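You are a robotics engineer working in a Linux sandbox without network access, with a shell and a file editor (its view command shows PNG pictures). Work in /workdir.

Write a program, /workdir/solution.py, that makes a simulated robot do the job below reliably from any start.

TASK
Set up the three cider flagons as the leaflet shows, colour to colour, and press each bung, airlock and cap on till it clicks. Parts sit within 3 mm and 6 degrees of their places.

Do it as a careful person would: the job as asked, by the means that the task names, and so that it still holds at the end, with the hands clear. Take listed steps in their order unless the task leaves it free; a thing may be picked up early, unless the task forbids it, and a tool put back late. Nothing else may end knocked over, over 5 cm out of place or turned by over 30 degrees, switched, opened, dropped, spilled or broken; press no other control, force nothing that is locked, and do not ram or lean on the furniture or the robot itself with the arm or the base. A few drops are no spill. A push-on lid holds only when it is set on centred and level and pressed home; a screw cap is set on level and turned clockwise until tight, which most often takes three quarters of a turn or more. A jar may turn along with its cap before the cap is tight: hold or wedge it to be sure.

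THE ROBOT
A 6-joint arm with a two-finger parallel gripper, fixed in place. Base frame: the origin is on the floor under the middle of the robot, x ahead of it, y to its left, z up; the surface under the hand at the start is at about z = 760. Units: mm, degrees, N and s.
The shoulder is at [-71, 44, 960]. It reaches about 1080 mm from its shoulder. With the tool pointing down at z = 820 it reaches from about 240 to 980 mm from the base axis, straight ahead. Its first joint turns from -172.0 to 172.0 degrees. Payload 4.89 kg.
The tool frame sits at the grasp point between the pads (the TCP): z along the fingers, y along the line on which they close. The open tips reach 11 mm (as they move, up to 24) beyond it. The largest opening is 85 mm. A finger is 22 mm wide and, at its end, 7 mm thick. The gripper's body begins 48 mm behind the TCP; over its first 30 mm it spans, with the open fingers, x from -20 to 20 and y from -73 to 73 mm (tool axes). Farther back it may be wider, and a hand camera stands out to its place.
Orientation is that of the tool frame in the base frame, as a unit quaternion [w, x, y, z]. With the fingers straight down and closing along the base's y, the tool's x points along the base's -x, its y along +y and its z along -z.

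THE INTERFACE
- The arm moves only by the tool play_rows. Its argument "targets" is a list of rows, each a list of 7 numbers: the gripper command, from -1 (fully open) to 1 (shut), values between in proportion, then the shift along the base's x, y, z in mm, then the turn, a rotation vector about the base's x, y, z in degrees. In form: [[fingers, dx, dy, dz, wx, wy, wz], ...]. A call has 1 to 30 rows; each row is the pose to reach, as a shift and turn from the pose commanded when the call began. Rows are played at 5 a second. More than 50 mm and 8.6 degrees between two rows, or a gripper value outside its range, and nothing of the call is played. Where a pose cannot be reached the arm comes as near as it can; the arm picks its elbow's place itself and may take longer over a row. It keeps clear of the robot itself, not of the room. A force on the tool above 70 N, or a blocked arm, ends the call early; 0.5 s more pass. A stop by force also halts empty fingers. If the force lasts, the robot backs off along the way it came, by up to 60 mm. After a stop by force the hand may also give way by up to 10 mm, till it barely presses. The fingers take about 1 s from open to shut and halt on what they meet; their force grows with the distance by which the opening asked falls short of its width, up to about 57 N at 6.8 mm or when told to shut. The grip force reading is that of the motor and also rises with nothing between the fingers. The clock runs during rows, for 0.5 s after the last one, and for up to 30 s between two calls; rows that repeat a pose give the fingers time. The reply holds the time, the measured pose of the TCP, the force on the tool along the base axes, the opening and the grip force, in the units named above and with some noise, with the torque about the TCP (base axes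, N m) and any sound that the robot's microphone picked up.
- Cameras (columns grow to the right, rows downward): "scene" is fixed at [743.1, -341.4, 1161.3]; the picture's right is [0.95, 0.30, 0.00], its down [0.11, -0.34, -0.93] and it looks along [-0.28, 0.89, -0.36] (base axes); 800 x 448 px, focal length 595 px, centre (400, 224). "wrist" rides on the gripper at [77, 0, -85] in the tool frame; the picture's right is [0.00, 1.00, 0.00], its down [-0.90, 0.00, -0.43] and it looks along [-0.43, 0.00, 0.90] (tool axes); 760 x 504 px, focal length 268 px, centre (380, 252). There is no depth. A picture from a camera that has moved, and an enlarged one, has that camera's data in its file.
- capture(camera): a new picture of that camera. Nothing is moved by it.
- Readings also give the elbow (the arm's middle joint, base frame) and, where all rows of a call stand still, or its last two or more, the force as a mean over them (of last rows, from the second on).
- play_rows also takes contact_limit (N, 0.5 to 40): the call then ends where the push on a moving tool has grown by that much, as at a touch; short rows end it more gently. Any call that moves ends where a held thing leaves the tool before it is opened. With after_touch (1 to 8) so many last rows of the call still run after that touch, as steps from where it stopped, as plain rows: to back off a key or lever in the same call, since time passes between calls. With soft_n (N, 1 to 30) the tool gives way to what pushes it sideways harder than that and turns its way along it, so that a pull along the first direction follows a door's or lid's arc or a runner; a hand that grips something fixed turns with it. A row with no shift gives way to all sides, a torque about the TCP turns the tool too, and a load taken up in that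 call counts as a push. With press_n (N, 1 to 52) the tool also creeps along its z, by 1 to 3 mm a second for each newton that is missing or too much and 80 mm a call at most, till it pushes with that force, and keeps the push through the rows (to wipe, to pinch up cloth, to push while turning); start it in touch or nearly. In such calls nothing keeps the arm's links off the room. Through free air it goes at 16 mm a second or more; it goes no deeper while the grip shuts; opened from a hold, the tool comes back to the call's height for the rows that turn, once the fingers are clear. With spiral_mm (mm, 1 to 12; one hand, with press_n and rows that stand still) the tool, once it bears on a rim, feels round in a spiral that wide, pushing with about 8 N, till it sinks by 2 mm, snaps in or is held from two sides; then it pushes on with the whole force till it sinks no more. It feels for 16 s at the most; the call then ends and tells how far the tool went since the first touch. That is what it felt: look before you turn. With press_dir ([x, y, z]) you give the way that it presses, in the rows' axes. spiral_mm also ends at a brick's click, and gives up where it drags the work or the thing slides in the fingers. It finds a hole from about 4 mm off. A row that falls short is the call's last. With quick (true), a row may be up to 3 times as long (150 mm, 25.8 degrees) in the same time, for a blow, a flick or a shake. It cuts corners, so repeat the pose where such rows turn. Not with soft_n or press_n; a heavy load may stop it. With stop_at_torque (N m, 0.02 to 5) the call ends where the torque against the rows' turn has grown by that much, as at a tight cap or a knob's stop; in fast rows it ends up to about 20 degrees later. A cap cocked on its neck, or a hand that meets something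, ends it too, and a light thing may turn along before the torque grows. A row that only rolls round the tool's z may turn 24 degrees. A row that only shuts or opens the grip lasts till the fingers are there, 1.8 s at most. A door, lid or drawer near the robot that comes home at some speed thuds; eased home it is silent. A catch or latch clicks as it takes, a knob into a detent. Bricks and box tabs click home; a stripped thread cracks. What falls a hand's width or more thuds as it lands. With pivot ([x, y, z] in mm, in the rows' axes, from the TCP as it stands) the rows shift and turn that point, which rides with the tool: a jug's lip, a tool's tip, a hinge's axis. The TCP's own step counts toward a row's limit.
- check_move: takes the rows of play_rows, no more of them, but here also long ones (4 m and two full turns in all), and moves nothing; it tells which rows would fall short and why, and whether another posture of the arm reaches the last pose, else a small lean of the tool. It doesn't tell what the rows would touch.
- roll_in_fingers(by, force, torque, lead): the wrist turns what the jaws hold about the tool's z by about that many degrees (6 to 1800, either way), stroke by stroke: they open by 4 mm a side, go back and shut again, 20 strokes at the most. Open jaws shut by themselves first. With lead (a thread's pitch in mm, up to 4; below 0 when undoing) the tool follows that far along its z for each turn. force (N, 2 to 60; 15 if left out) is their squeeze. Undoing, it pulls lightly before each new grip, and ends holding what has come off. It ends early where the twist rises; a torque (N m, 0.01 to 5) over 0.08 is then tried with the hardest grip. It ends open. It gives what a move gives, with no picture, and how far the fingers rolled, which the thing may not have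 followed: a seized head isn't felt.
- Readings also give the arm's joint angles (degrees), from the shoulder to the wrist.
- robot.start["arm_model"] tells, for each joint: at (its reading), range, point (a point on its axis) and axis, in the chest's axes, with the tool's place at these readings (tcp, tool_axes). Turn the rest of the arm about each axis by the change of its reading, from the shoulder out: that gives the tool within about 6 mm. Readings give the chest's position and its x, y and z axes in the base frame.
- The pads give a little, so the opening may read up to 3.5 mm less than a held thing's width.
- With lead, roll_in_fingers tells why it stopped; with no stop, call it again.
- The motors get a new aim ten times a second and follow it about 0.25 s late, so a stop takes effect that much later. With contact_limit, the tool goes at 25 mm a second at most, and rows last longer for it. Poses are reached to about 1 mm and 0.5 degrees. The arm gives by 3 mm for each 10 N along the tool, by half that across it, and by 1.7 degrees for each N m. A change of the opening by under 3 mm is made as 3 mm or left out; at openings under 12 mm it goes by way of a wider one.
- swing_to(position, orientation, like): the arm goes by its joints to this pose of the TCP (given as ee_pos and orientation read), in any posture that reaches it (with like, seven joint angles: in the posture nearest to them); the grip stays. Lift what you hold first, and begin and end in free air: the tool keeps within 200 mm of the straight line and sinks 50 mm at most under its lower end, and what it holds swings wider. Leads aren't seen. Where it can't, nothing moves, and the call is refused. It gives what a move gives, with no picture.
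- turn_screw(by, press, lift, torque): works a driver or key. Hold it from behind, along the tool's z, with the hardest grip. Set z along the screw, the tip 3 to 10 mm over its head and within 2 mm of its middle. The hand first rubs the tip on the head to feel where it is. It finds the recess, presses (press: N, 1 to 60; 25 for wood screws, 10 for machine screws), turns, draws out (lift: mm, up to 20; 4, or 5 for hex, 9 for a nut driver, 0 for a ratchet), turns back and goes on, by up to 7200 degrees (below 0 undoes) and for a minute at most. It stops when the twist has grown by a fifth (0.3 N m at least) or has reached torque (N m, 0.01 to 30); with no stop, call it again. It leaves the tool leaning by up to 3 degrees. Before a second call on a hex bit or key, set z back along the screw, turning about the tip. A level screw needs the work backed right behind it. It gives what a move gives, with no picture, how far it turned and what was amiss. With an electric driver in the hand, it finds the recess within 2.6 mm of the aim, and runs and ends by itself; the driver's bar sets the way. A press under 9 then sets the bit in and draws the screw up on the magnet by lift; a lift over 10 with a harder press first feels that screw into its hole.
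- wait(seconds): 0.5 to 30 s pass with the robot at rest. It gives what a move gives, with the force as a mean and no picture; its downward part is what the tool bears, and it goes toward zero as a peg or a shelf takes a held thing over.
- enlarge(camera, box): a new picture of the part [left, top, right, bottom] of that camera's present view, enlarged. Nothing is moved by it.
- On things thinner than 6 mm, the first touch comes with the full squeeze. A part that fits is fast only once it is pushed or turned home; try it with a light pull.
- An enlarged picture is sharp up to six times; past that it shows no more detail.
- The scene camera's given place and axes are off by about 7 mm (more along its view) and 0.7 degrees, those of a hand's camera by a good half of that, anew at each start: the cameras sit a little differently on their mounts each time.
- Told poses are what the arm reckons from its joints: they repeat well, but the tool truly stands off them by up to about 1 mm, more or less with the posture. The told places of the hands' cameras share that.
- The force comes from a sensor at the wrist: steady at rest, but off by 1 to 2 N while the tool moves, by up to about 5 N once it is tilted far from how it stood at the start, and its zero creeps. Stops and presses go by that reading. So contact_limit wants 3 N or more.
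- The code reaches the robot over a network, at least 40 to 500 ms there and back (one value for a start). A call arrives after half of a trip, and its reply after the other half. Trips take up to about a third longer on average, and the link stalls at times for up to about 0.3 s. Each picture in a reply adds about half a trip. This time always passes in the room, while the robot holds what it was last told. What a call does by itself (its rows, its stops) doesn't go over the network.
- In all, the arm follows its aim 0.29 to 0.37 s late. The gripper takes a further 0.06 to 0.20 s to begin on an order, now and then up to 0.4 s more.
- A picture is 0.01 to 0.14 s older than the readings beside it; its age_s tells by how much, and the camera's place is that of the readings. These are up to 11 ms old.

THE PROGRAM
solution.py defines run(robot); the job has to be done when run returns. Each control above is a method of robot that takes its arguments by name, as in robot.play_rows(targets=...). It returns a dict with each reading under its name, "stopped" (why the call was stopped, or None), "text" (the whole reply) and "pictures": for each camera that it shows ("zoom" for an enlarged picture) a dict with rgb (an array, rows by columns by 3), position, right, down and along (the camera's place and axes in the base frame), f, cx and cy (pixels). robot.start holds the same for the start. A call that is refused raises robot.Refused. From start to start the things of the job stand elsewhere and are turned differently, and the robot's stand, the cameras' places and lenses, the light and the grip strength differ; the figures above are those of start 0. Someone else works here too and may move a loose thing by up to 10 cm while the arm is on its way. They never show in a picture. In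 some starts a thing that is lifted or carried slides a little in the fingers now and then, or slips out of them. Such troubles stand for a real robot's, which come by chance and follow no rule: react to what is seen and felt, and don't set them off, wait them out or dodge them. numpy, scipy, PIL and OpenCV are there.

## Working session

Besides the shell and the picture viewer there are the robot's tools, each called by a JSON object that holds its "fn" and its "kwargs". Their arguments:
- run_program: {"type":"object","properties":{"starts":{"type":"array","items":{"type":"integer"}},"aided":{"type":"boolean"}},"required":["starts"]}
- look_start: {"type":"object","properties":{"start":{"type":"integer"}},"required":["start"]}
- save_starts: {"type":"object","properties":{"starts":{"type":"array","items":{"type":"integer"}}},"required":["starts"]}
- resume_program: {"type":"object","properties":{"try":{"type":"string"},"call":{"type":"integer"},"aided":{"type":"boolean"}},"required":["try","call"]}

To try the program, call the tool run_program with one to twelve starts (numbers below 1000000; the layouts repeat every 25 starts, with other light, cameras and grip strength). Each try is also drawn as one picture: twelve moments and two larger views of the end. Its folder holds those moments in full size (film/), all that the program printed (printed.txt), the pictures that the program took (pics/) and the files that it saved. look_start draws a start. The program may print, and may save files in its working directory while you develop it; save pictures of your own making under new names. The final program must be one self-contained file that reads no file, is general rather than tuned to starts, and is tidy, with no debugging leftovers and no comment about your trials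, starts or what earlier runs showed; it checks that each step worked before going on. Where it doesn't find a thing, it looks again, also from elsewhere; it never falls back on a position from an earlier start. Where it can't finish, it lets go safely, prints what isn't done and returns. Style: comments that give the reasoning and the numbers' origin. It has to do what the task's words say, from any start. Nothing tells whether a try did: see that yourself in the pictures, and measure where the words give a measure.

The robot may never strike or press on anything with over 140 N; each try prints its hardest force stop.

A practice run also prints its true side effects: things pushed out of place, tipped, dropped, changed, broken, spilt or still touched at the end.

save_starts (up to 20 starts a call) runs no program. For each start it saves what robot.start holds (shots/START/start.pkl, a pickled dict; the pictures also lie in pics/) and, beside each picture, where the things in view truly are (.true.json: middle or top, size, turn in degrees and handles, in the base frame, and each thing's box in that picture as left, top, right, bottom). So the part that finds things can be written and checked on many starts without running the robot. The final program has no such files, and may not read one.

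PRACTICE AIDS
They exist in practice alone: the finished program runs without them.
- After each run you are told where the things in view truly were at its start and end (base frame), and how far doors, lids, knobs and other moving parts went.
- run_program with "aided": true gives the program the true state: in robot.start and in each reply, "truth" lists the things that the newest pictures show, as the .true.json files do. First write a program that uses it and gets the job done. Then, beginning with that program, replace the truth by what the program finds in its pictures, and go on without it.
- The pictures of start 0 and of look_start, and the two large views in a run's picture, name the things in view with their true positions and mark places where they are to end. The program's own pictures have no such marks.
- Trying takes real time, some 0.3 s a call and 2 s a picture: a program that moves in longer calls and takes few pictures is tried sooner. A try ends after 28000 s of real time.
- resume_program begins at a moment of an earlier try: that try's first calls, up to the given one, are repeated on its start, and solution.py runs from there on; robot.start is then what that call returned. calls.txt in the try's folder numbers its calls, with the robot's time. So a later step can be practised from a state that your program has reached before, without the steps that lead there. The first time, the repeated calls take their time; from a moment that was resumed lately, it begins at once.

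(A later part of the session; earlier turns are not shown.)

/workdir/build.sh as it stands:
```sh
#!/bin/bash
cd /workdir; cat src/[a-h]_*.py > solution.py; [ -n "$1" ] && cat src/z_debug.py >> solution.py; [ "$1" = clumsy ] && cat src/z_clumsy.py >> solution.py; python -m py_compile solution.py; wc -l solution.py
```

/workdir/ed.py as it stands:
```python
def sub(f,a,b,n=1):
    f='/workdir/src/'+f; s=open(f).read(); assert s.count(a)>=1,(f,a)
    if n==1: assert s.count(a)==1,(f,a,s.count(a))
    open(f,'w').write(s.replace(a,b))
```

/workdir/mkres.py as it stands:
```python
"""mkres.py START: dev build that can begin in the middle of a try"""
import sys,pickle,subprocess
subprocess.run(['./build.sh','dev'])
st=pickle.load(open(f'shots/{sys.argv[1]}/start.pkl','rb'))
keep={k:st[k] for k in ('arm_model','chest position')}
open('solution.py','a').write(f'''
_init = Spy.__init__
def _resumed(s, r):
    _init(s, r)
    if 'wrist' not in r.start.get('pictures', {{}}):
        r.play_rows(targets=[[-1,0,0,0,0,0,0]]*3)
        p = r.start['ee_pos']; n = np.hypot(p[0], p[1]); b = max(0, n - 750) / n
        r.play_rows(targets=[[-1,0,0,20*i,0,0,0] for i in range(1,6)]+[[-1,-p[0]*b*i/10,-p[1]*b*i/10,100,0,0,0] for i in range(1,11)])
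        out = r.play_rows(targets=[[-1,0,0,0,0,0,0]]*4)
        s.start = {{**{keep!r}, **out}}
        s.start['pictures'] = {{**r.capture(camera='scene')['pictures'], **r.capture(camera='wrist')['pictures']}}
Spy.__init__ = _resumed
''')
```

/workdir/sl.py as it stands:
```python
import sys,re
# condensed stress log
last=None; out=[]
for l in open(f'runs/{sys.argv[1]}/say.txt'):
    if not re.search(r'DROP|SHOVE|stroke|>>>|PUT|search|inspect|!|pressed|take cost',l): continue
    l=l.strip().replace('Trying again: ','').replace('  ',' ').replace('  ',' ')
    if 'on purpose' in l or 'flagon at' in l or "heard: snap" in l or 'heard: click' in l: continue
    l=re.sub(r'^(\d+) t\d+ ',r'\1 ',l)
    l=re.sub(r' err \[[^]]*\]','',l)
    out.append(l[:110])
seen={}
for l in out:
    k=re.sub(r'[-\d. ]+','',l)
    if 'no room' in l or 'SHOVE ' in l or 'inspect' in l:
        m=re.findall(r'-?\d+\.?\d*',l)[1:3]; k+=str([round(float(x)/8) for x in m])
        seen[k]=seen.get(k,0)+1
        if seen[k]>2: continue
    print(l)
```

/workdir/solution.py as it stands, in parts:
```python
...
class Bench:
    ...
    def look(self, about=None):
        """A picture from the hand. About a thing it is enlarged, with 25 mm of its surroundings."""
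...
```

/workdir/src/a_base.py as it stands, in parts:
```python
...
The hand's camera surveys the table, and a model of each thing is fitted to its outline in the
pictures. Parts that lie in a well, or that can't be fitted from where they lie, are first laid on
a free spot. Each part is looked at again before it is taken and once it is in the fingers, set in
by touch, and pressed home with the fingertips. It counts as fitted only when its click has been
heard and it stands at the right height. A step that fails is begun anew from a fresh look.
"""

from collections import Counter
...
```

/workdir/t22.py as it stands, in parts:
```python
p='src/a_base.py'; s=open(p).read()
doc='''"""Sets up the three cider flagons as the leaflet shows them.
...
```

```bash
cd /workdir; python sl.py 050_start309 | head -40; grep -E "centred|stack blue" runs/050_start309/say.txt | cut -c1-150 | head -30
```

```text
33 inspect red airlock at [108. 76. 16.2] tilt 91/91 m0.19 free
39 inspect yellow airlock at [124.1 12.5 23.5] tilt 94/93 m0.38 free
39 take cost 2.7 lean 4/0 open 50/50
64 inspect red airlock at [107.9 76. 16. ] tilt 91/91 m0.22 free
64 SHOVE red airlock from [107.9 76. 16. ] axis [-0.9 0.4 -0. ]
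69 SHOVED red airlock to [99.4 80.9 16. ]
75 inspect red airlock at [94.2 83.7 16.5] tilt 91/91 m0.14 free
75 SHOVE red airlock from [94.2 83.7 16.5] axis [-0.9 0.4 -0. ]
82 SHOVED red airlock to [74.9 88.8 16.5]
88 inspect red airlock at [69.4 86.2 16.5] tilt 90/90 m0.14 free
88 take cost 6.6 lean 15/15 open 38/50
113 take cost 0.0 lean 0/0 open 52/52
147 take cost 11.4 lean 30/30 open 52/52
215 take cost 0.0 lean 0/0 open 52/52
245 inspect red bung at [ 87.5 -297.9 13. ] tilt 0/0 m0.80
245 take cost 1.6 lean 0/0 open 49/49
281 pressed red bung SILENT
342 inspect yellow bung at [ 63.7 -140.5 13. ] tilt 0/0 m0.75
342 take cost 1.6 lean 0/0 open 49/49
364 pressed yellow bung SILENT
433 inspect blue bung at [ -25.3 -143.8 13. ] tilt 0/0 m0.69
433 take cost 1.6 lean 0/0 open 49/49
459 pressed blue bung SILENT
531 inspect red airlock at [ -68.6 -308.1 15.8] tilt 90/90 m0.14 free
531 take cost 4.4 lean 45/45 open 50/50
562 pressed red airlock clicked
576 inspect yellow airlock at [ 218.8 -233. 15.7] tilt 90/90 m0.14 free
576 take cost 5.1 lean 30/60 open 50/50
610 pressed yellow airlock clicked
624 inspect blue airlock at [ 250.8 -132.2 15.9] tilt 90/90 m0.16 free
624 take cost 9.2 lean 21/75 open 50/50
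654 pressed blue airlock clicked
667 inspect red cap at [ 4.6 -242.7 6.5] tilt 0/0 m0.96
667 take cost 4.6 lean 0/0 open 58/58
701 pressed red cap clicked
715 inspect yellow cap at [ 124.4 -204.1 6.5] tilt 0/0 m0.96
715 take cost 4.6 lean 0/0 open 58/58
747 pressed yellow cap clicked
760 inspect blue cap at [ -79.8 -205.8 6.5] tilt 0/0 m0.95
760 take cost 4.6 lean 0/0 open 58/58
239 t723   stack blue astray 0.3 err [0.8 1.  1.1] tilt 0/0 label 0 [108.8  -0.2   6. ]
320 t869   centred red flagon
411 t1033   centred yellow flagon
485 t1179   stack blue astray 1.3 err [0.4 0.5 1.1] tilt 0/0 label 0 bungrel 1 [108.9   0.7   6. ]
505 t1218   stack blue astray 4.3 err [0.2 0.4 1.1] tilt 0/0 label 0 bungrel -1 [108.8   0.4   6. ]
525 t1257   stack blue astray 2.3 err [0.5 1.  1.1] tilt 0/0 label 0 bungrel 3 [108.5   1.1   6. ]
525 t1257   centred blue flagon
661 t1520   stack blue astray 2.3 err [0.2 1.  1.1] tilt 0/0 label 0 bungrel 3 [108.4   0.9   6. ]
799 t1796   stack blue astray 2.3 err [0.3 1.  1.1] tilt 0/0 label 0 bungrel 3 [108.4   0.9   6. ]
823 t1839   stack blue astray 2.3 err [-0.   1.1  1.1] tilt 0/0 label 0 bungrel 3 [108.1   0.8   6. ]
```

```bash
cd /workdir && cat src/d_find.py
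```

```text
# ------------------------------------------------------------------------------------------
# Finding things
# ------------------------------------------------------------------------------------------

TABLE_GUESS = 745.0      # a little under the "about 760" of the description; measured once seen


class Plan:
    """A square grid over the table, on which the views are laid as if seen from above."""

    def __init__(self, middle, half, cell):
        self.cell, self.count = cell, 2 * int(half / cell) + 1
        self.corner = np.array(middle[:2]) - cell * (self.count // 2)

    def place(self, rows, columns, z):
        x, y = self.corner[0] + self.cell * columns, self.corner[1] + self.cell * rows
        return np.stack([x, y, np.broadcast_to(z, np.shape(x))], axis=-1)

    def points(self, z):
        return self.place(*np.indices((self.count, self.count)), z)

    def cells(self, points):
        """(column, row) of each point, unrounded."""
        return (points[..., :2] - self.corner) / self.cell

    def paint(self, views, paint, z, without=()):
        """The paint's mean share at the level z, over the views in which each cell is seen."""
        points, share, seen = self.points(z), 0.0, 0.3
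        for view in views:
            pixels, depth = view.project(points)
            clear = view.sample(view.map("clear") * ~silhouettes(view, without), pixels) * (depth > 0)
            share, seen = share + clear * view.sample(paint, pixels), seen + clear
        return np.float32(share / seen)

    def best_place(self, patches, yaws):
        """Where a pattern of patches (map, weight, x range, y range) fits best: score, x, y, yaw."""
        middle, best = self.count // 2, (-np.inf,)
        for yaw in yaws:
            spin = cv2.getRotationMatrix2D((middle, middle), float(yaw), 1.0)
            score = 0.0
            for image, weight, xs, ys in patches:
                box = [max(1, round((high - low) / self.cell)) for low, high in (xs, ys)]
                shift = [[0, 0, np.mean(xs) / self.cell], [0, 0, np.mean(ys) / self.cell]]
                score = score + weight * cv2.blur(cv2.warpAffine(image, spin - shift, image.shape), box)
            row, column = np.unravel_index(np.argmax(score), score.shape)
            if score[row, column] > best[0]:
                column_row = cv2.invertAffineTransform(spin) @ [column, row, 1]
                best = (score[row, column], *(self.corner + self.cell * column_row), yaw)
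        return best


def silhouettes(view, things, rim=2):
    """The pixels that the things cover, with a rim of so many more."""
    mask = np.zeros(view.rgb.shape[:2], np.uint8)
    for thing in things:
        for piece in thing.pieces:
            pixels, depth = view.project(thing.world(piece.points))
            if depth.max() > 20:
                corners = np.int32(np.clip(pixels[depth > 20], -3e4, 3e4))
                cv2.fillConvexPoly(mask, cv2.convexHull(corners), 1)
    return cv2.dilate(mask, np.ones((2 * rim + 1, 2 * rim + 1), np.uint8)) > 0


def frame_of(x0, x1, y0, y1, gap, width):
    """Four strips that frame a rectangle."""
    near, far = gap, gap + width
    return [((x0, x1), (y0 - far, y0 - near)), ((x0, x1), (y1 + near, y1 + far)),
            ((x0 - far, x0 - near), (y0, y1)), ((x1 + near, x1 + far), (y0, y1))]


def mat_outline(mask):
    """The convex outline of the largest patch of a mask, filled: the mat and all that is on it."""
    count, patches, stats, _ = cv2.connectedComponentsWithStats(
        cv2.morphologyEx(np.uint8(mask), cv2.MORPH_OPEN, np.ones((3, 3), np.uint8)))
    if count < 2:
        raise Trouble("the green work mat is not in view")
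    largest = patches == 1 + np.argmax(stats[1:, cv2.CC_STAT_AREA])
    filled = np.zeros(mask.shape, np.uint8)
    return cv2.fillConvexPoly(filled, cv2.convexHull(cv2.findNonZero(np.uint8(largest))), 1) > 0


def places_to_search(view):
    """From the scene picture: the spot with most coloured things, then spots all over the mat."""
    mat = mat_outline(view.map("mat") > 0.5)
    coloured = mat & (np.max([view.map(colour) for colour in COLOURS], axis=0) > 0.8)
    places = []
    for mask in (coloured, mat):
        points = view.on_level(np.argwhere(mask)[:, ::-1], TABLE_GUESS + 15)
        points = points[np.hypot(points[:, 0], points[:, 1]) < 1200]         # the arm's reach
        if mask is coloured and len(points):
            places.append(np.median(points, axis=0))
        for point in points[::97] if mask is mat else ():
            if all(np.linalg.norm(point - place) > 300 for place in places):
                places.append(point)
    return places


def find_tray(views, near):
    """A wooden slab with three coloured labels along one edge. Returns it and them, or None."""
    plan, found = Plan(near, 600, 5), []
    for level in TABLE_GUESS + np.array([0, -30, 30]):
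        wood = plan.paint(views, "wood", level + 15)
        coloured = sum(plan.paint(views, colour, level + 6) for colour in COLOURS)
        patches = [(wood, 1.0, (-160, 160), (-55, 55))]
        patches += [(wood, -0.25, *strip) for strip in frame_of(-165, 165, -80, 58, 8, 15)]
        patches += [(coloured, 0.4, (x - 30, x + 30), (-78, -62)) for x in WELL_PITCH * np.arange(-1, 2)]
        found.append((*plan.best_place(patches, range(0, 360, 3)), level))
    score, x, y, yaw, level = max(found)
    if score < 1.1:                                    # a bare board scores 1 at the most
        return None
    tray, labels = Thing("tray", None, (np.array([x, y, level]), turn(UP * yaw))), []
    for x in WELL_PITCH * np.arange(-1, 2):
        spots = tray.world([(x + dx, -70 + dy, 6) for dx in range(-30, 31, 6) for dy in (-6, 0, 6)])
        shares = [sum(view.sample(c, view.project(spots)[0]).mean() for view in views) for c in COLOURS]
        labels.append((shares, (tray.world([x, -70, 6]), tray.pose[1])))
    order = max(permutations(range(3)), key=lambda o: sum(l[0][i] for l, i in zip(labels, o)))
    return [tray] + [Thing("label", COLOURS[i], pose) for (_, pose), i in zip(labels, order)]


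def find_stand(views, tray, others):
    """The small wooden stand for the airlocks, which is only in the way."""
    level = tray.pose[0][2]
    plan = Plan(tray.pose[0], 420, 4)
    wood = plan.paint(views, "wood", level + 8, without=[tray, *others])
    patches = [(wood, 1.0, (-20, 20), (-78, 78))]
    patches += [(wood, -0.4, *strip) for strip in frame_of(-22, 22, -80, 80, 8, 12)]
    score, x, y, yaw = plan.best_place(patches, range(0, 180, 3))
    return Thing("stand", None, (np.array([x, y, level]), turn(UP * yaw))) if score > 0.4 else None


def find_leaflet(views, tray):
    """The white board that faces the tray from behind, by its foot line on the mat."""
    level = tray.pose[0][2]
    plan = Plan(tray.pose[0], 480, 5)
    white, mat = plan.paint(views, "white", level + 3), plan.paint(views, "mat", level + 3)
    far = np.float32(np.linalg.norm(plan.points(level) - tray.pose[0], axis=2) / 1000)
    patches = [(white, 1.0, (-205, 205), (0, 20)), (mat, 0.6, (-205, 205), (-20, 0)),
               (mat, -1.0, (-205, 205), (5, 60)), (far, -1.0, (0, 5), (0, 5)),
               (white, -0.3, (-230, -210), (0, 20)), (white, -0.3, (210, 230), (0, 20))]
    score, x, y, yaw = plan.best_place(patches, heading_of(tray.pose[1][:, 0]) + np.arange(-45, 46, 2))
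    return Thing("leaflet", None, (np.array([x, y, level]), turn(UP * yaw))) if score > 0.4 else None


# The height along each part of the middle of its colour.
COLOUR_MIDDLE = {"flagon": 95.0, "bung": 16.0, "airlock": 26.0, "cap": 6.5}


def resting_ways(kind):
    """The ways in which a part can rest: (axis, height of its colour's middle, handicap).
    The unusual ways have a handicap, so that they win only where they clearly fit better."""
    middle, airlock = COLOUR_MIDDLE[kind], kind == "airlock"
    ways = [(UP, middle, 0.0)]
    if kind == "flagon":
        return ways
    if kind != "cap":                                  # a cap's outline is the same either way up
        ways.append((-UP, LENGTH[kind] - middle, 0.03 if airlock else 0.08))
    step = 20 if airlock else 45
    return ways + [(heading(a), RADIUS[kind], 0.0 if airlock else 0.1) for a in range(0, 360, step)]


def support(thing, views, others, shifts=np.zeros((1, 3))):
    """How well the views bear the thing out, from 0 to 1, for each shift: its paints should be
    there just inside its outline and gone just outside."""
    agreed, count = np.zeros(len(shifts)), 8.0
    for view in views:
        moves = view.project(thing.middle + shifts)[0] - view.project(thing.middle)[0]
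        for paint, _, pixels, normals, scale in outline(view, thing, others, count=24):
            spots = pixels + moves[:, None]
            rim, inside, outside = (
                view.sample(paint, spots + side * normals * np.maximum(mm / scale, least)[:, None])
                for side, mm, least in ((-1, 1.0, 0.6), (-1, fade_of(thing), 1.5), (1, 2.0, 1.5)))
            agreed += np.sum(np.maximum(rim, inside) * (1 - outside), axis=1)
            count += len(pixels)
    return agreed / count


def settle(part, ground, tilt, height):
    """A part that stands upright and on the ground, within that tilt and height, does so exactly.
    That leaves a fit only its place to find. Airlocks rest in too many ways for this."""
    spot = part.world(UP * COLOUR_MIDDLE[part.kind]) * [1, 1, 0]
    spot[2] = ground.depth(spot, 0)
    part.freedom = LOOSE
    upright = angle_between(part.axis, UP) < tilt and abs(spot[2] - part.pose[0][2]) < height
    if upright and part.kind != "airlock":
        part.pose = spot, shortest_turn(part.axis, UP) @ part.pose[1]
        part.freedom = STANDING * [1, 1, 1, 1, 1, 0]
    return part


def turned_over(part):
    """The part the other way up, with the cylinder for the pads in the same place."""
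    pivot = part.world(UP * np.mean(GRIPPED[part.kind][:2]))
    return part.at(twisted(part.pose, pivot, 180, part.pose[1][:, 0]))


def shows_hollow(cap, views):
    """Whether a cap's upper face is the open one, a bright rim round a darker hollow. In the
    logarithm of their brightness these differ by 0.5 or more, on the closed face by under 0.1."""
    rings = np.array([[radius * heading(a) for a in range(0, 360, 10)] for radius in (18.3, 12.5)])
    rings = cap.world(rings + UP * LENGTH["cap"] * (cap.axis[2] > 0))
    shades = [log_colour(view.sample(view.rgb, view.project(rings)[0])).mean(axis=-1) for view in views]
    return np.mean([np.median(rim - inner) for rim, inner in shades]) > 0.22


# Directions all round, so close together that a fit gets from one of them to any other.
SLANTS = [UP, -UP] + [turn(tilt * heading(side)) @ UP
                      for tilt in (33, 66, 90, 120, 150) for side in range(0, 360, 45)]


def right_way_up(part, views, others, ground):
    """A small part keeps much of its outline when it falls over, so a fit can stick at a wrong slant.
    It is tried from all slants; one at which it would float or be sunk in counts for less."""
    def worth(guess):
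        matched = refit(guess, views, others, 8) + support(guess, views, others)[0]
        afloat = abs(ground.depth(guess.corners, 0).max())
        return matched - min(0.02 * afloat, 0.3) + 0.05 * (guess is part)

    height = COLOUR_MIDDLE[part.kind]
    guesses = [part.at((part.world(height * UP) - height * axis, axes_about(axis))) for axis in SLANTS]
    best = max([part, *guesses], key=worth)
    # A cap's outline is the same either way up.
    if best.kind == "cap" and abs(best.axis[2]) > 0.7 and shows_hollow(best, views) == (best.axis[2] > 0):
        return turned_over(best)
    return best


def find_parts(colour, kinds, views, table, others):
    """The parts of those kinds in one colour, as far as they are seen: {kind: thing}.
    Every spot where the views agree on the colour is tried with every kind in every way."""
    large, plan, level = "flagon" in kinds, table.coarse, table.level
    ground = table.relief([thing for thing in others if thing.kind in ("tray", "stand")], clutter=False)
    known = [thing for thing in others if thing.kind == "leaflet" or thing.colour == colour]
    share = np.max([plan.paint(views, colour, level + z, without=known)
                    for z in ((95,) if large else (14, 26, 40))], axis=0)
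    share = cv2.GaussianBlur(share, (0, 0), (20 if large else 6) / plan.cell) * table.on_mat
    peaks = np.argwhere((share > 0.1) & (share == ndimage.maximum_filter(share, 7)))
    peaks = sorted(peaks, key=lambda peak: -share[tuple(peak)])[:3 + 2 * len(kinds)]
    span = np.arange(-9, 10, 3) * (2 if large else 1)
    shifts = np.array([(x, y, z) for x in span for y in span for z in (0, 6, 13, 20)], float)

    def doubt(thing, shifts=np.zeros((1, 3))):
        """A part can neither float nor lie inside the wood; 4 mm are allowed for error."""
        corners = thing.world(np.vstack([piece.points[::3] for piece in thing.pieces]))
        sunk = ground.depth(corners + shifts[:, None], 0).max(axis=1)
        return np.clip(0.02 * (np.where(sunk < 0, -sunk, sunk / 3) - 4), 0, 0.2)

    choices = {}
    for kind in kinds:
        tried = []
        for peak in peaks:
            guesses = []
            for axis, height, handicap in resting_ways(kind):
                point = plan.place(*peak, level + height) - COLOUR_MIDDLE[kind] * axis
                thing = Thing(kind, colour, (point, axes_about(axis)))
                scores = support(thing, views, others, shifts) - doubt(thing, shifts) - handicap
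                guesses.append((scores.max(), handicap, shifted(thing.pose, shifts[scores.argmax()])))
            tried += sorted(guesses, key=lambda guess: -guess[0])[:2]
        choices[kind] = [(0.3, None)]                  # under this score a part counts as not seen
        for _, handicap, pose in sorted(tried, key=lambda guess: -guess[0])[:7]:
            thing = Thing(kind, colour, pose)
            thing.freedom = LOOSE * (1 if kind == "airlock" else np.array([1, 1, 1, 0.3, 0.3, 1]))
            fit([thing], views, others, reaches=(6, 4, 3, 2))
            score = support(thing, views, others)[0] - doubt(thing)[0] - handicap
            choices[kind].append((score, settle(thing, ground, 15, 9)))

    def worth(choice):
        spots = [thing.world(UP * COLOUR_MIDDLE[thing.kind]) for _, thing in choice if thing]
        apart = all(np.linalg.norm(a - b) > 20 for a, b in combinations(spots, 2))
        return sum(score for score, _ in choice) if apart else -np.inf

    best = max(product(*choices.values()), key=worth)
    return {thing.kind: thing for _, thing in best if thing}


def fit_in_fingers(part, view, gap, others):
    """The held part's pose in the view. It can only slide and swivel in the plane of the pads."""
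    axes, pinch = view.hand.pose[1], part.world(UP * np.mean(GRIPPED[part.kind][:2]))
    across, width = axes[:, 1] @ part.pose[1], np.ptp(part.corners @ axes[:, 1])
    squash = np.outer(across, across) * (part.kind == "bung") * max(0.0, 1 - (gap + 1) / width)
    near = Thing(part.kind, part.colour, part.pose,
                 [Piece(piece.paint, piece.points - (piece.points - part.local_middle) @ squash)
                  for piece in part.pieces])
    near.freedom = IN_FINGERS
    shifts = np.array(list(product(range(-18, 19, 3), [0], (-3, 0, 3)))) @ axes.T
    guesses = []
    for swivel, slide in product(range(-90, 91, 10), (-9, 0, 9, 18)):
        guess = near.at(shifted(twisted(part.pose, pinch, swivel, axes[:, 1]), slide * axes[:, 2]))
        scores = support(guess, [view], others, shifts) - abs(swivel) / 900 - abs(slide) / 400
        guesses.append((scores.max(), guess.at(shifted(guess.pose, shifts[scores.argmax()]))))
    # Little of a held part's outline shows, and hardly any before things of its own colours. So it
    # stays as it was unless half of that matches, and a far pose has to match clearly better.
    found = [(0.48, part), (refit(near, [view], others, 6, axes), near)]
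    for _, far in sorted(guesses, key=lambda guess: -guess[0])[:4]:
        far.freedom = IN_FINGERS * [3, 1, 3, 1, 3, 1]
        found.append((refit(far, [view], others, 5, axes) - 0.2, far))
    return max(found, key=lambda pair: pair[0])[1].pose


def read_label(flagon, views, others):
    """Turns the flagon's first axis to its label, a paler patch 84 degrees wide from 32 to 61 mm
    up. Where no view shows it, that is to the side least seen. Returns how surely, from 0 to 1,
    the patch and one of its ends were seen."""
    outward = np.array([heading(a) for a in range(360)])
    heights = np.array([27, 29, 34, 36, 40, 45, 50, 57, 59, 64, 66], float)
    skin = flagon.world(RADIUS["flagon"] * outward + heights[:, None, None] * UP)
    inside, rising = np.zeros(360), np.zeros(360)
    for view in views:
        pixels, depth = view.project(skin)
        toward = view.pose[0] - skin[5]
        facing = np.sum(toward * (outward @ flagon.pose[1].T), axis=1) / np.linalg.norm(toward, axis=1)
        # Views count fully where they are square enough and finer than 1 mm to a pixel.
        weight = ramp(facing, 0.2, 0.55) * np.minimum(view.f / np.maximum(depth[5], 1.0), 1.0)
        weight *= view.sample("clear", pixels).min(axis=0) * ~view.hidden(skin[0], others)
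        # Paper and glaze differ most in blue, by 0.15 to 0.3 in its logarithm.
        blue = log_colour(view.sample(view.rgb, pixels))[..., 2]
        paler = np.minimum(blue[2:4].mean(axis=0) - blue[:2].mean(axis=0) + 0.03,
                           blue[7:9].mean(axis=0) - blue[9:].mean(axis=0) - 0.03)
        inside += weight * np.clip(paler / 0.1 - 0.5, -0.5, 1.0)
        step = ndimage.correlate1d(blue[2:9], [-0.5, -0.5, 0, 0.5, 0.5], mode="wrap")
        rising += weight * np.clip(np.median(step, axis=0) / 0.1, -2.0, 2.0)
    ends = np.roll(rising, 42), -np.roll(rising, -42)
    score = ndimage.uniform_filter1d(inside, 85, mode="wrap") + 0.1 * sum(ends)
    best = int(np.argmax(ndimage.gaussian_filter1d(score, 1.0, mode="wrap")))
    flagon.pose = flagon.pose[0], flagon.pose[1] @ turn(UP * best)
    return min(1.0, 2 * score[best], max(ends[0][best], ends[1][best]) / 1.5)
```

```bash
cd /workdir && python - <<'E'
from ed import sub
sub('a_base.py','''pictures. Parts that lie in a well, or that can't be fitted from where they lie, are first laid on
a free spot. Each part is looked at again before it is taken and once it is in the fingers, set in
by touch, and pressed home with the fingertips. It counts as fitted only when its click has been
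heard and it stands at the right height. A step that fails is begun anew from a fresh look.
''','''pictures. Parts that lie in a well, or that can't be fitted from where they lie, are first laid on
a free spot, and pushed out of their corner if the fingers have no room there. Each part is looked
at again before it is taken and once it is in the fingers, set in by touch, and pressed home with
the fingertips. It counts as fitted only when its click has been heard and it stands at the right
height. A step that fails is begun anew from a fresh look.
''')
E
./build.sh && cp solution.py old/final_v3.py && mkdir -p old/src_v3 && cp src/*.py old/src_v3/ && python -m pyflakes solution.py 2>&1 | head; awk 'length>112' solution.py | wc -l; grep -n -i "trial\|start [0-9]\|earlier\|debug\|truth\|open(" solution.py | head; cat summ.py
```

```text
2282 solution.py
python3.13: No module named pyflakes
0
"""Per try: end state from the logged truth (aided runs)."""
import re,glob,sys
for f in sorted(glob.glob(f'runs/{sys.argv[1]}*/say.txt')):
    L=open(f).read().splitlines()
    st=[l for l in L if '  stack ' in l and 'astray' in l][-3:]
    print(f[5:-8],[(re.search(r'astray (\S+)',l)[1],(re.search(r'label (\S+)',l) or '  ')[1],(re.search(r'bungrel (\S+)',l) or '  ')[1]) for l in st],
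          'stops',sum('passed its limit' in l for l in L),'pops',sum('pop' in l for l in L),L[-1][-22:])
```

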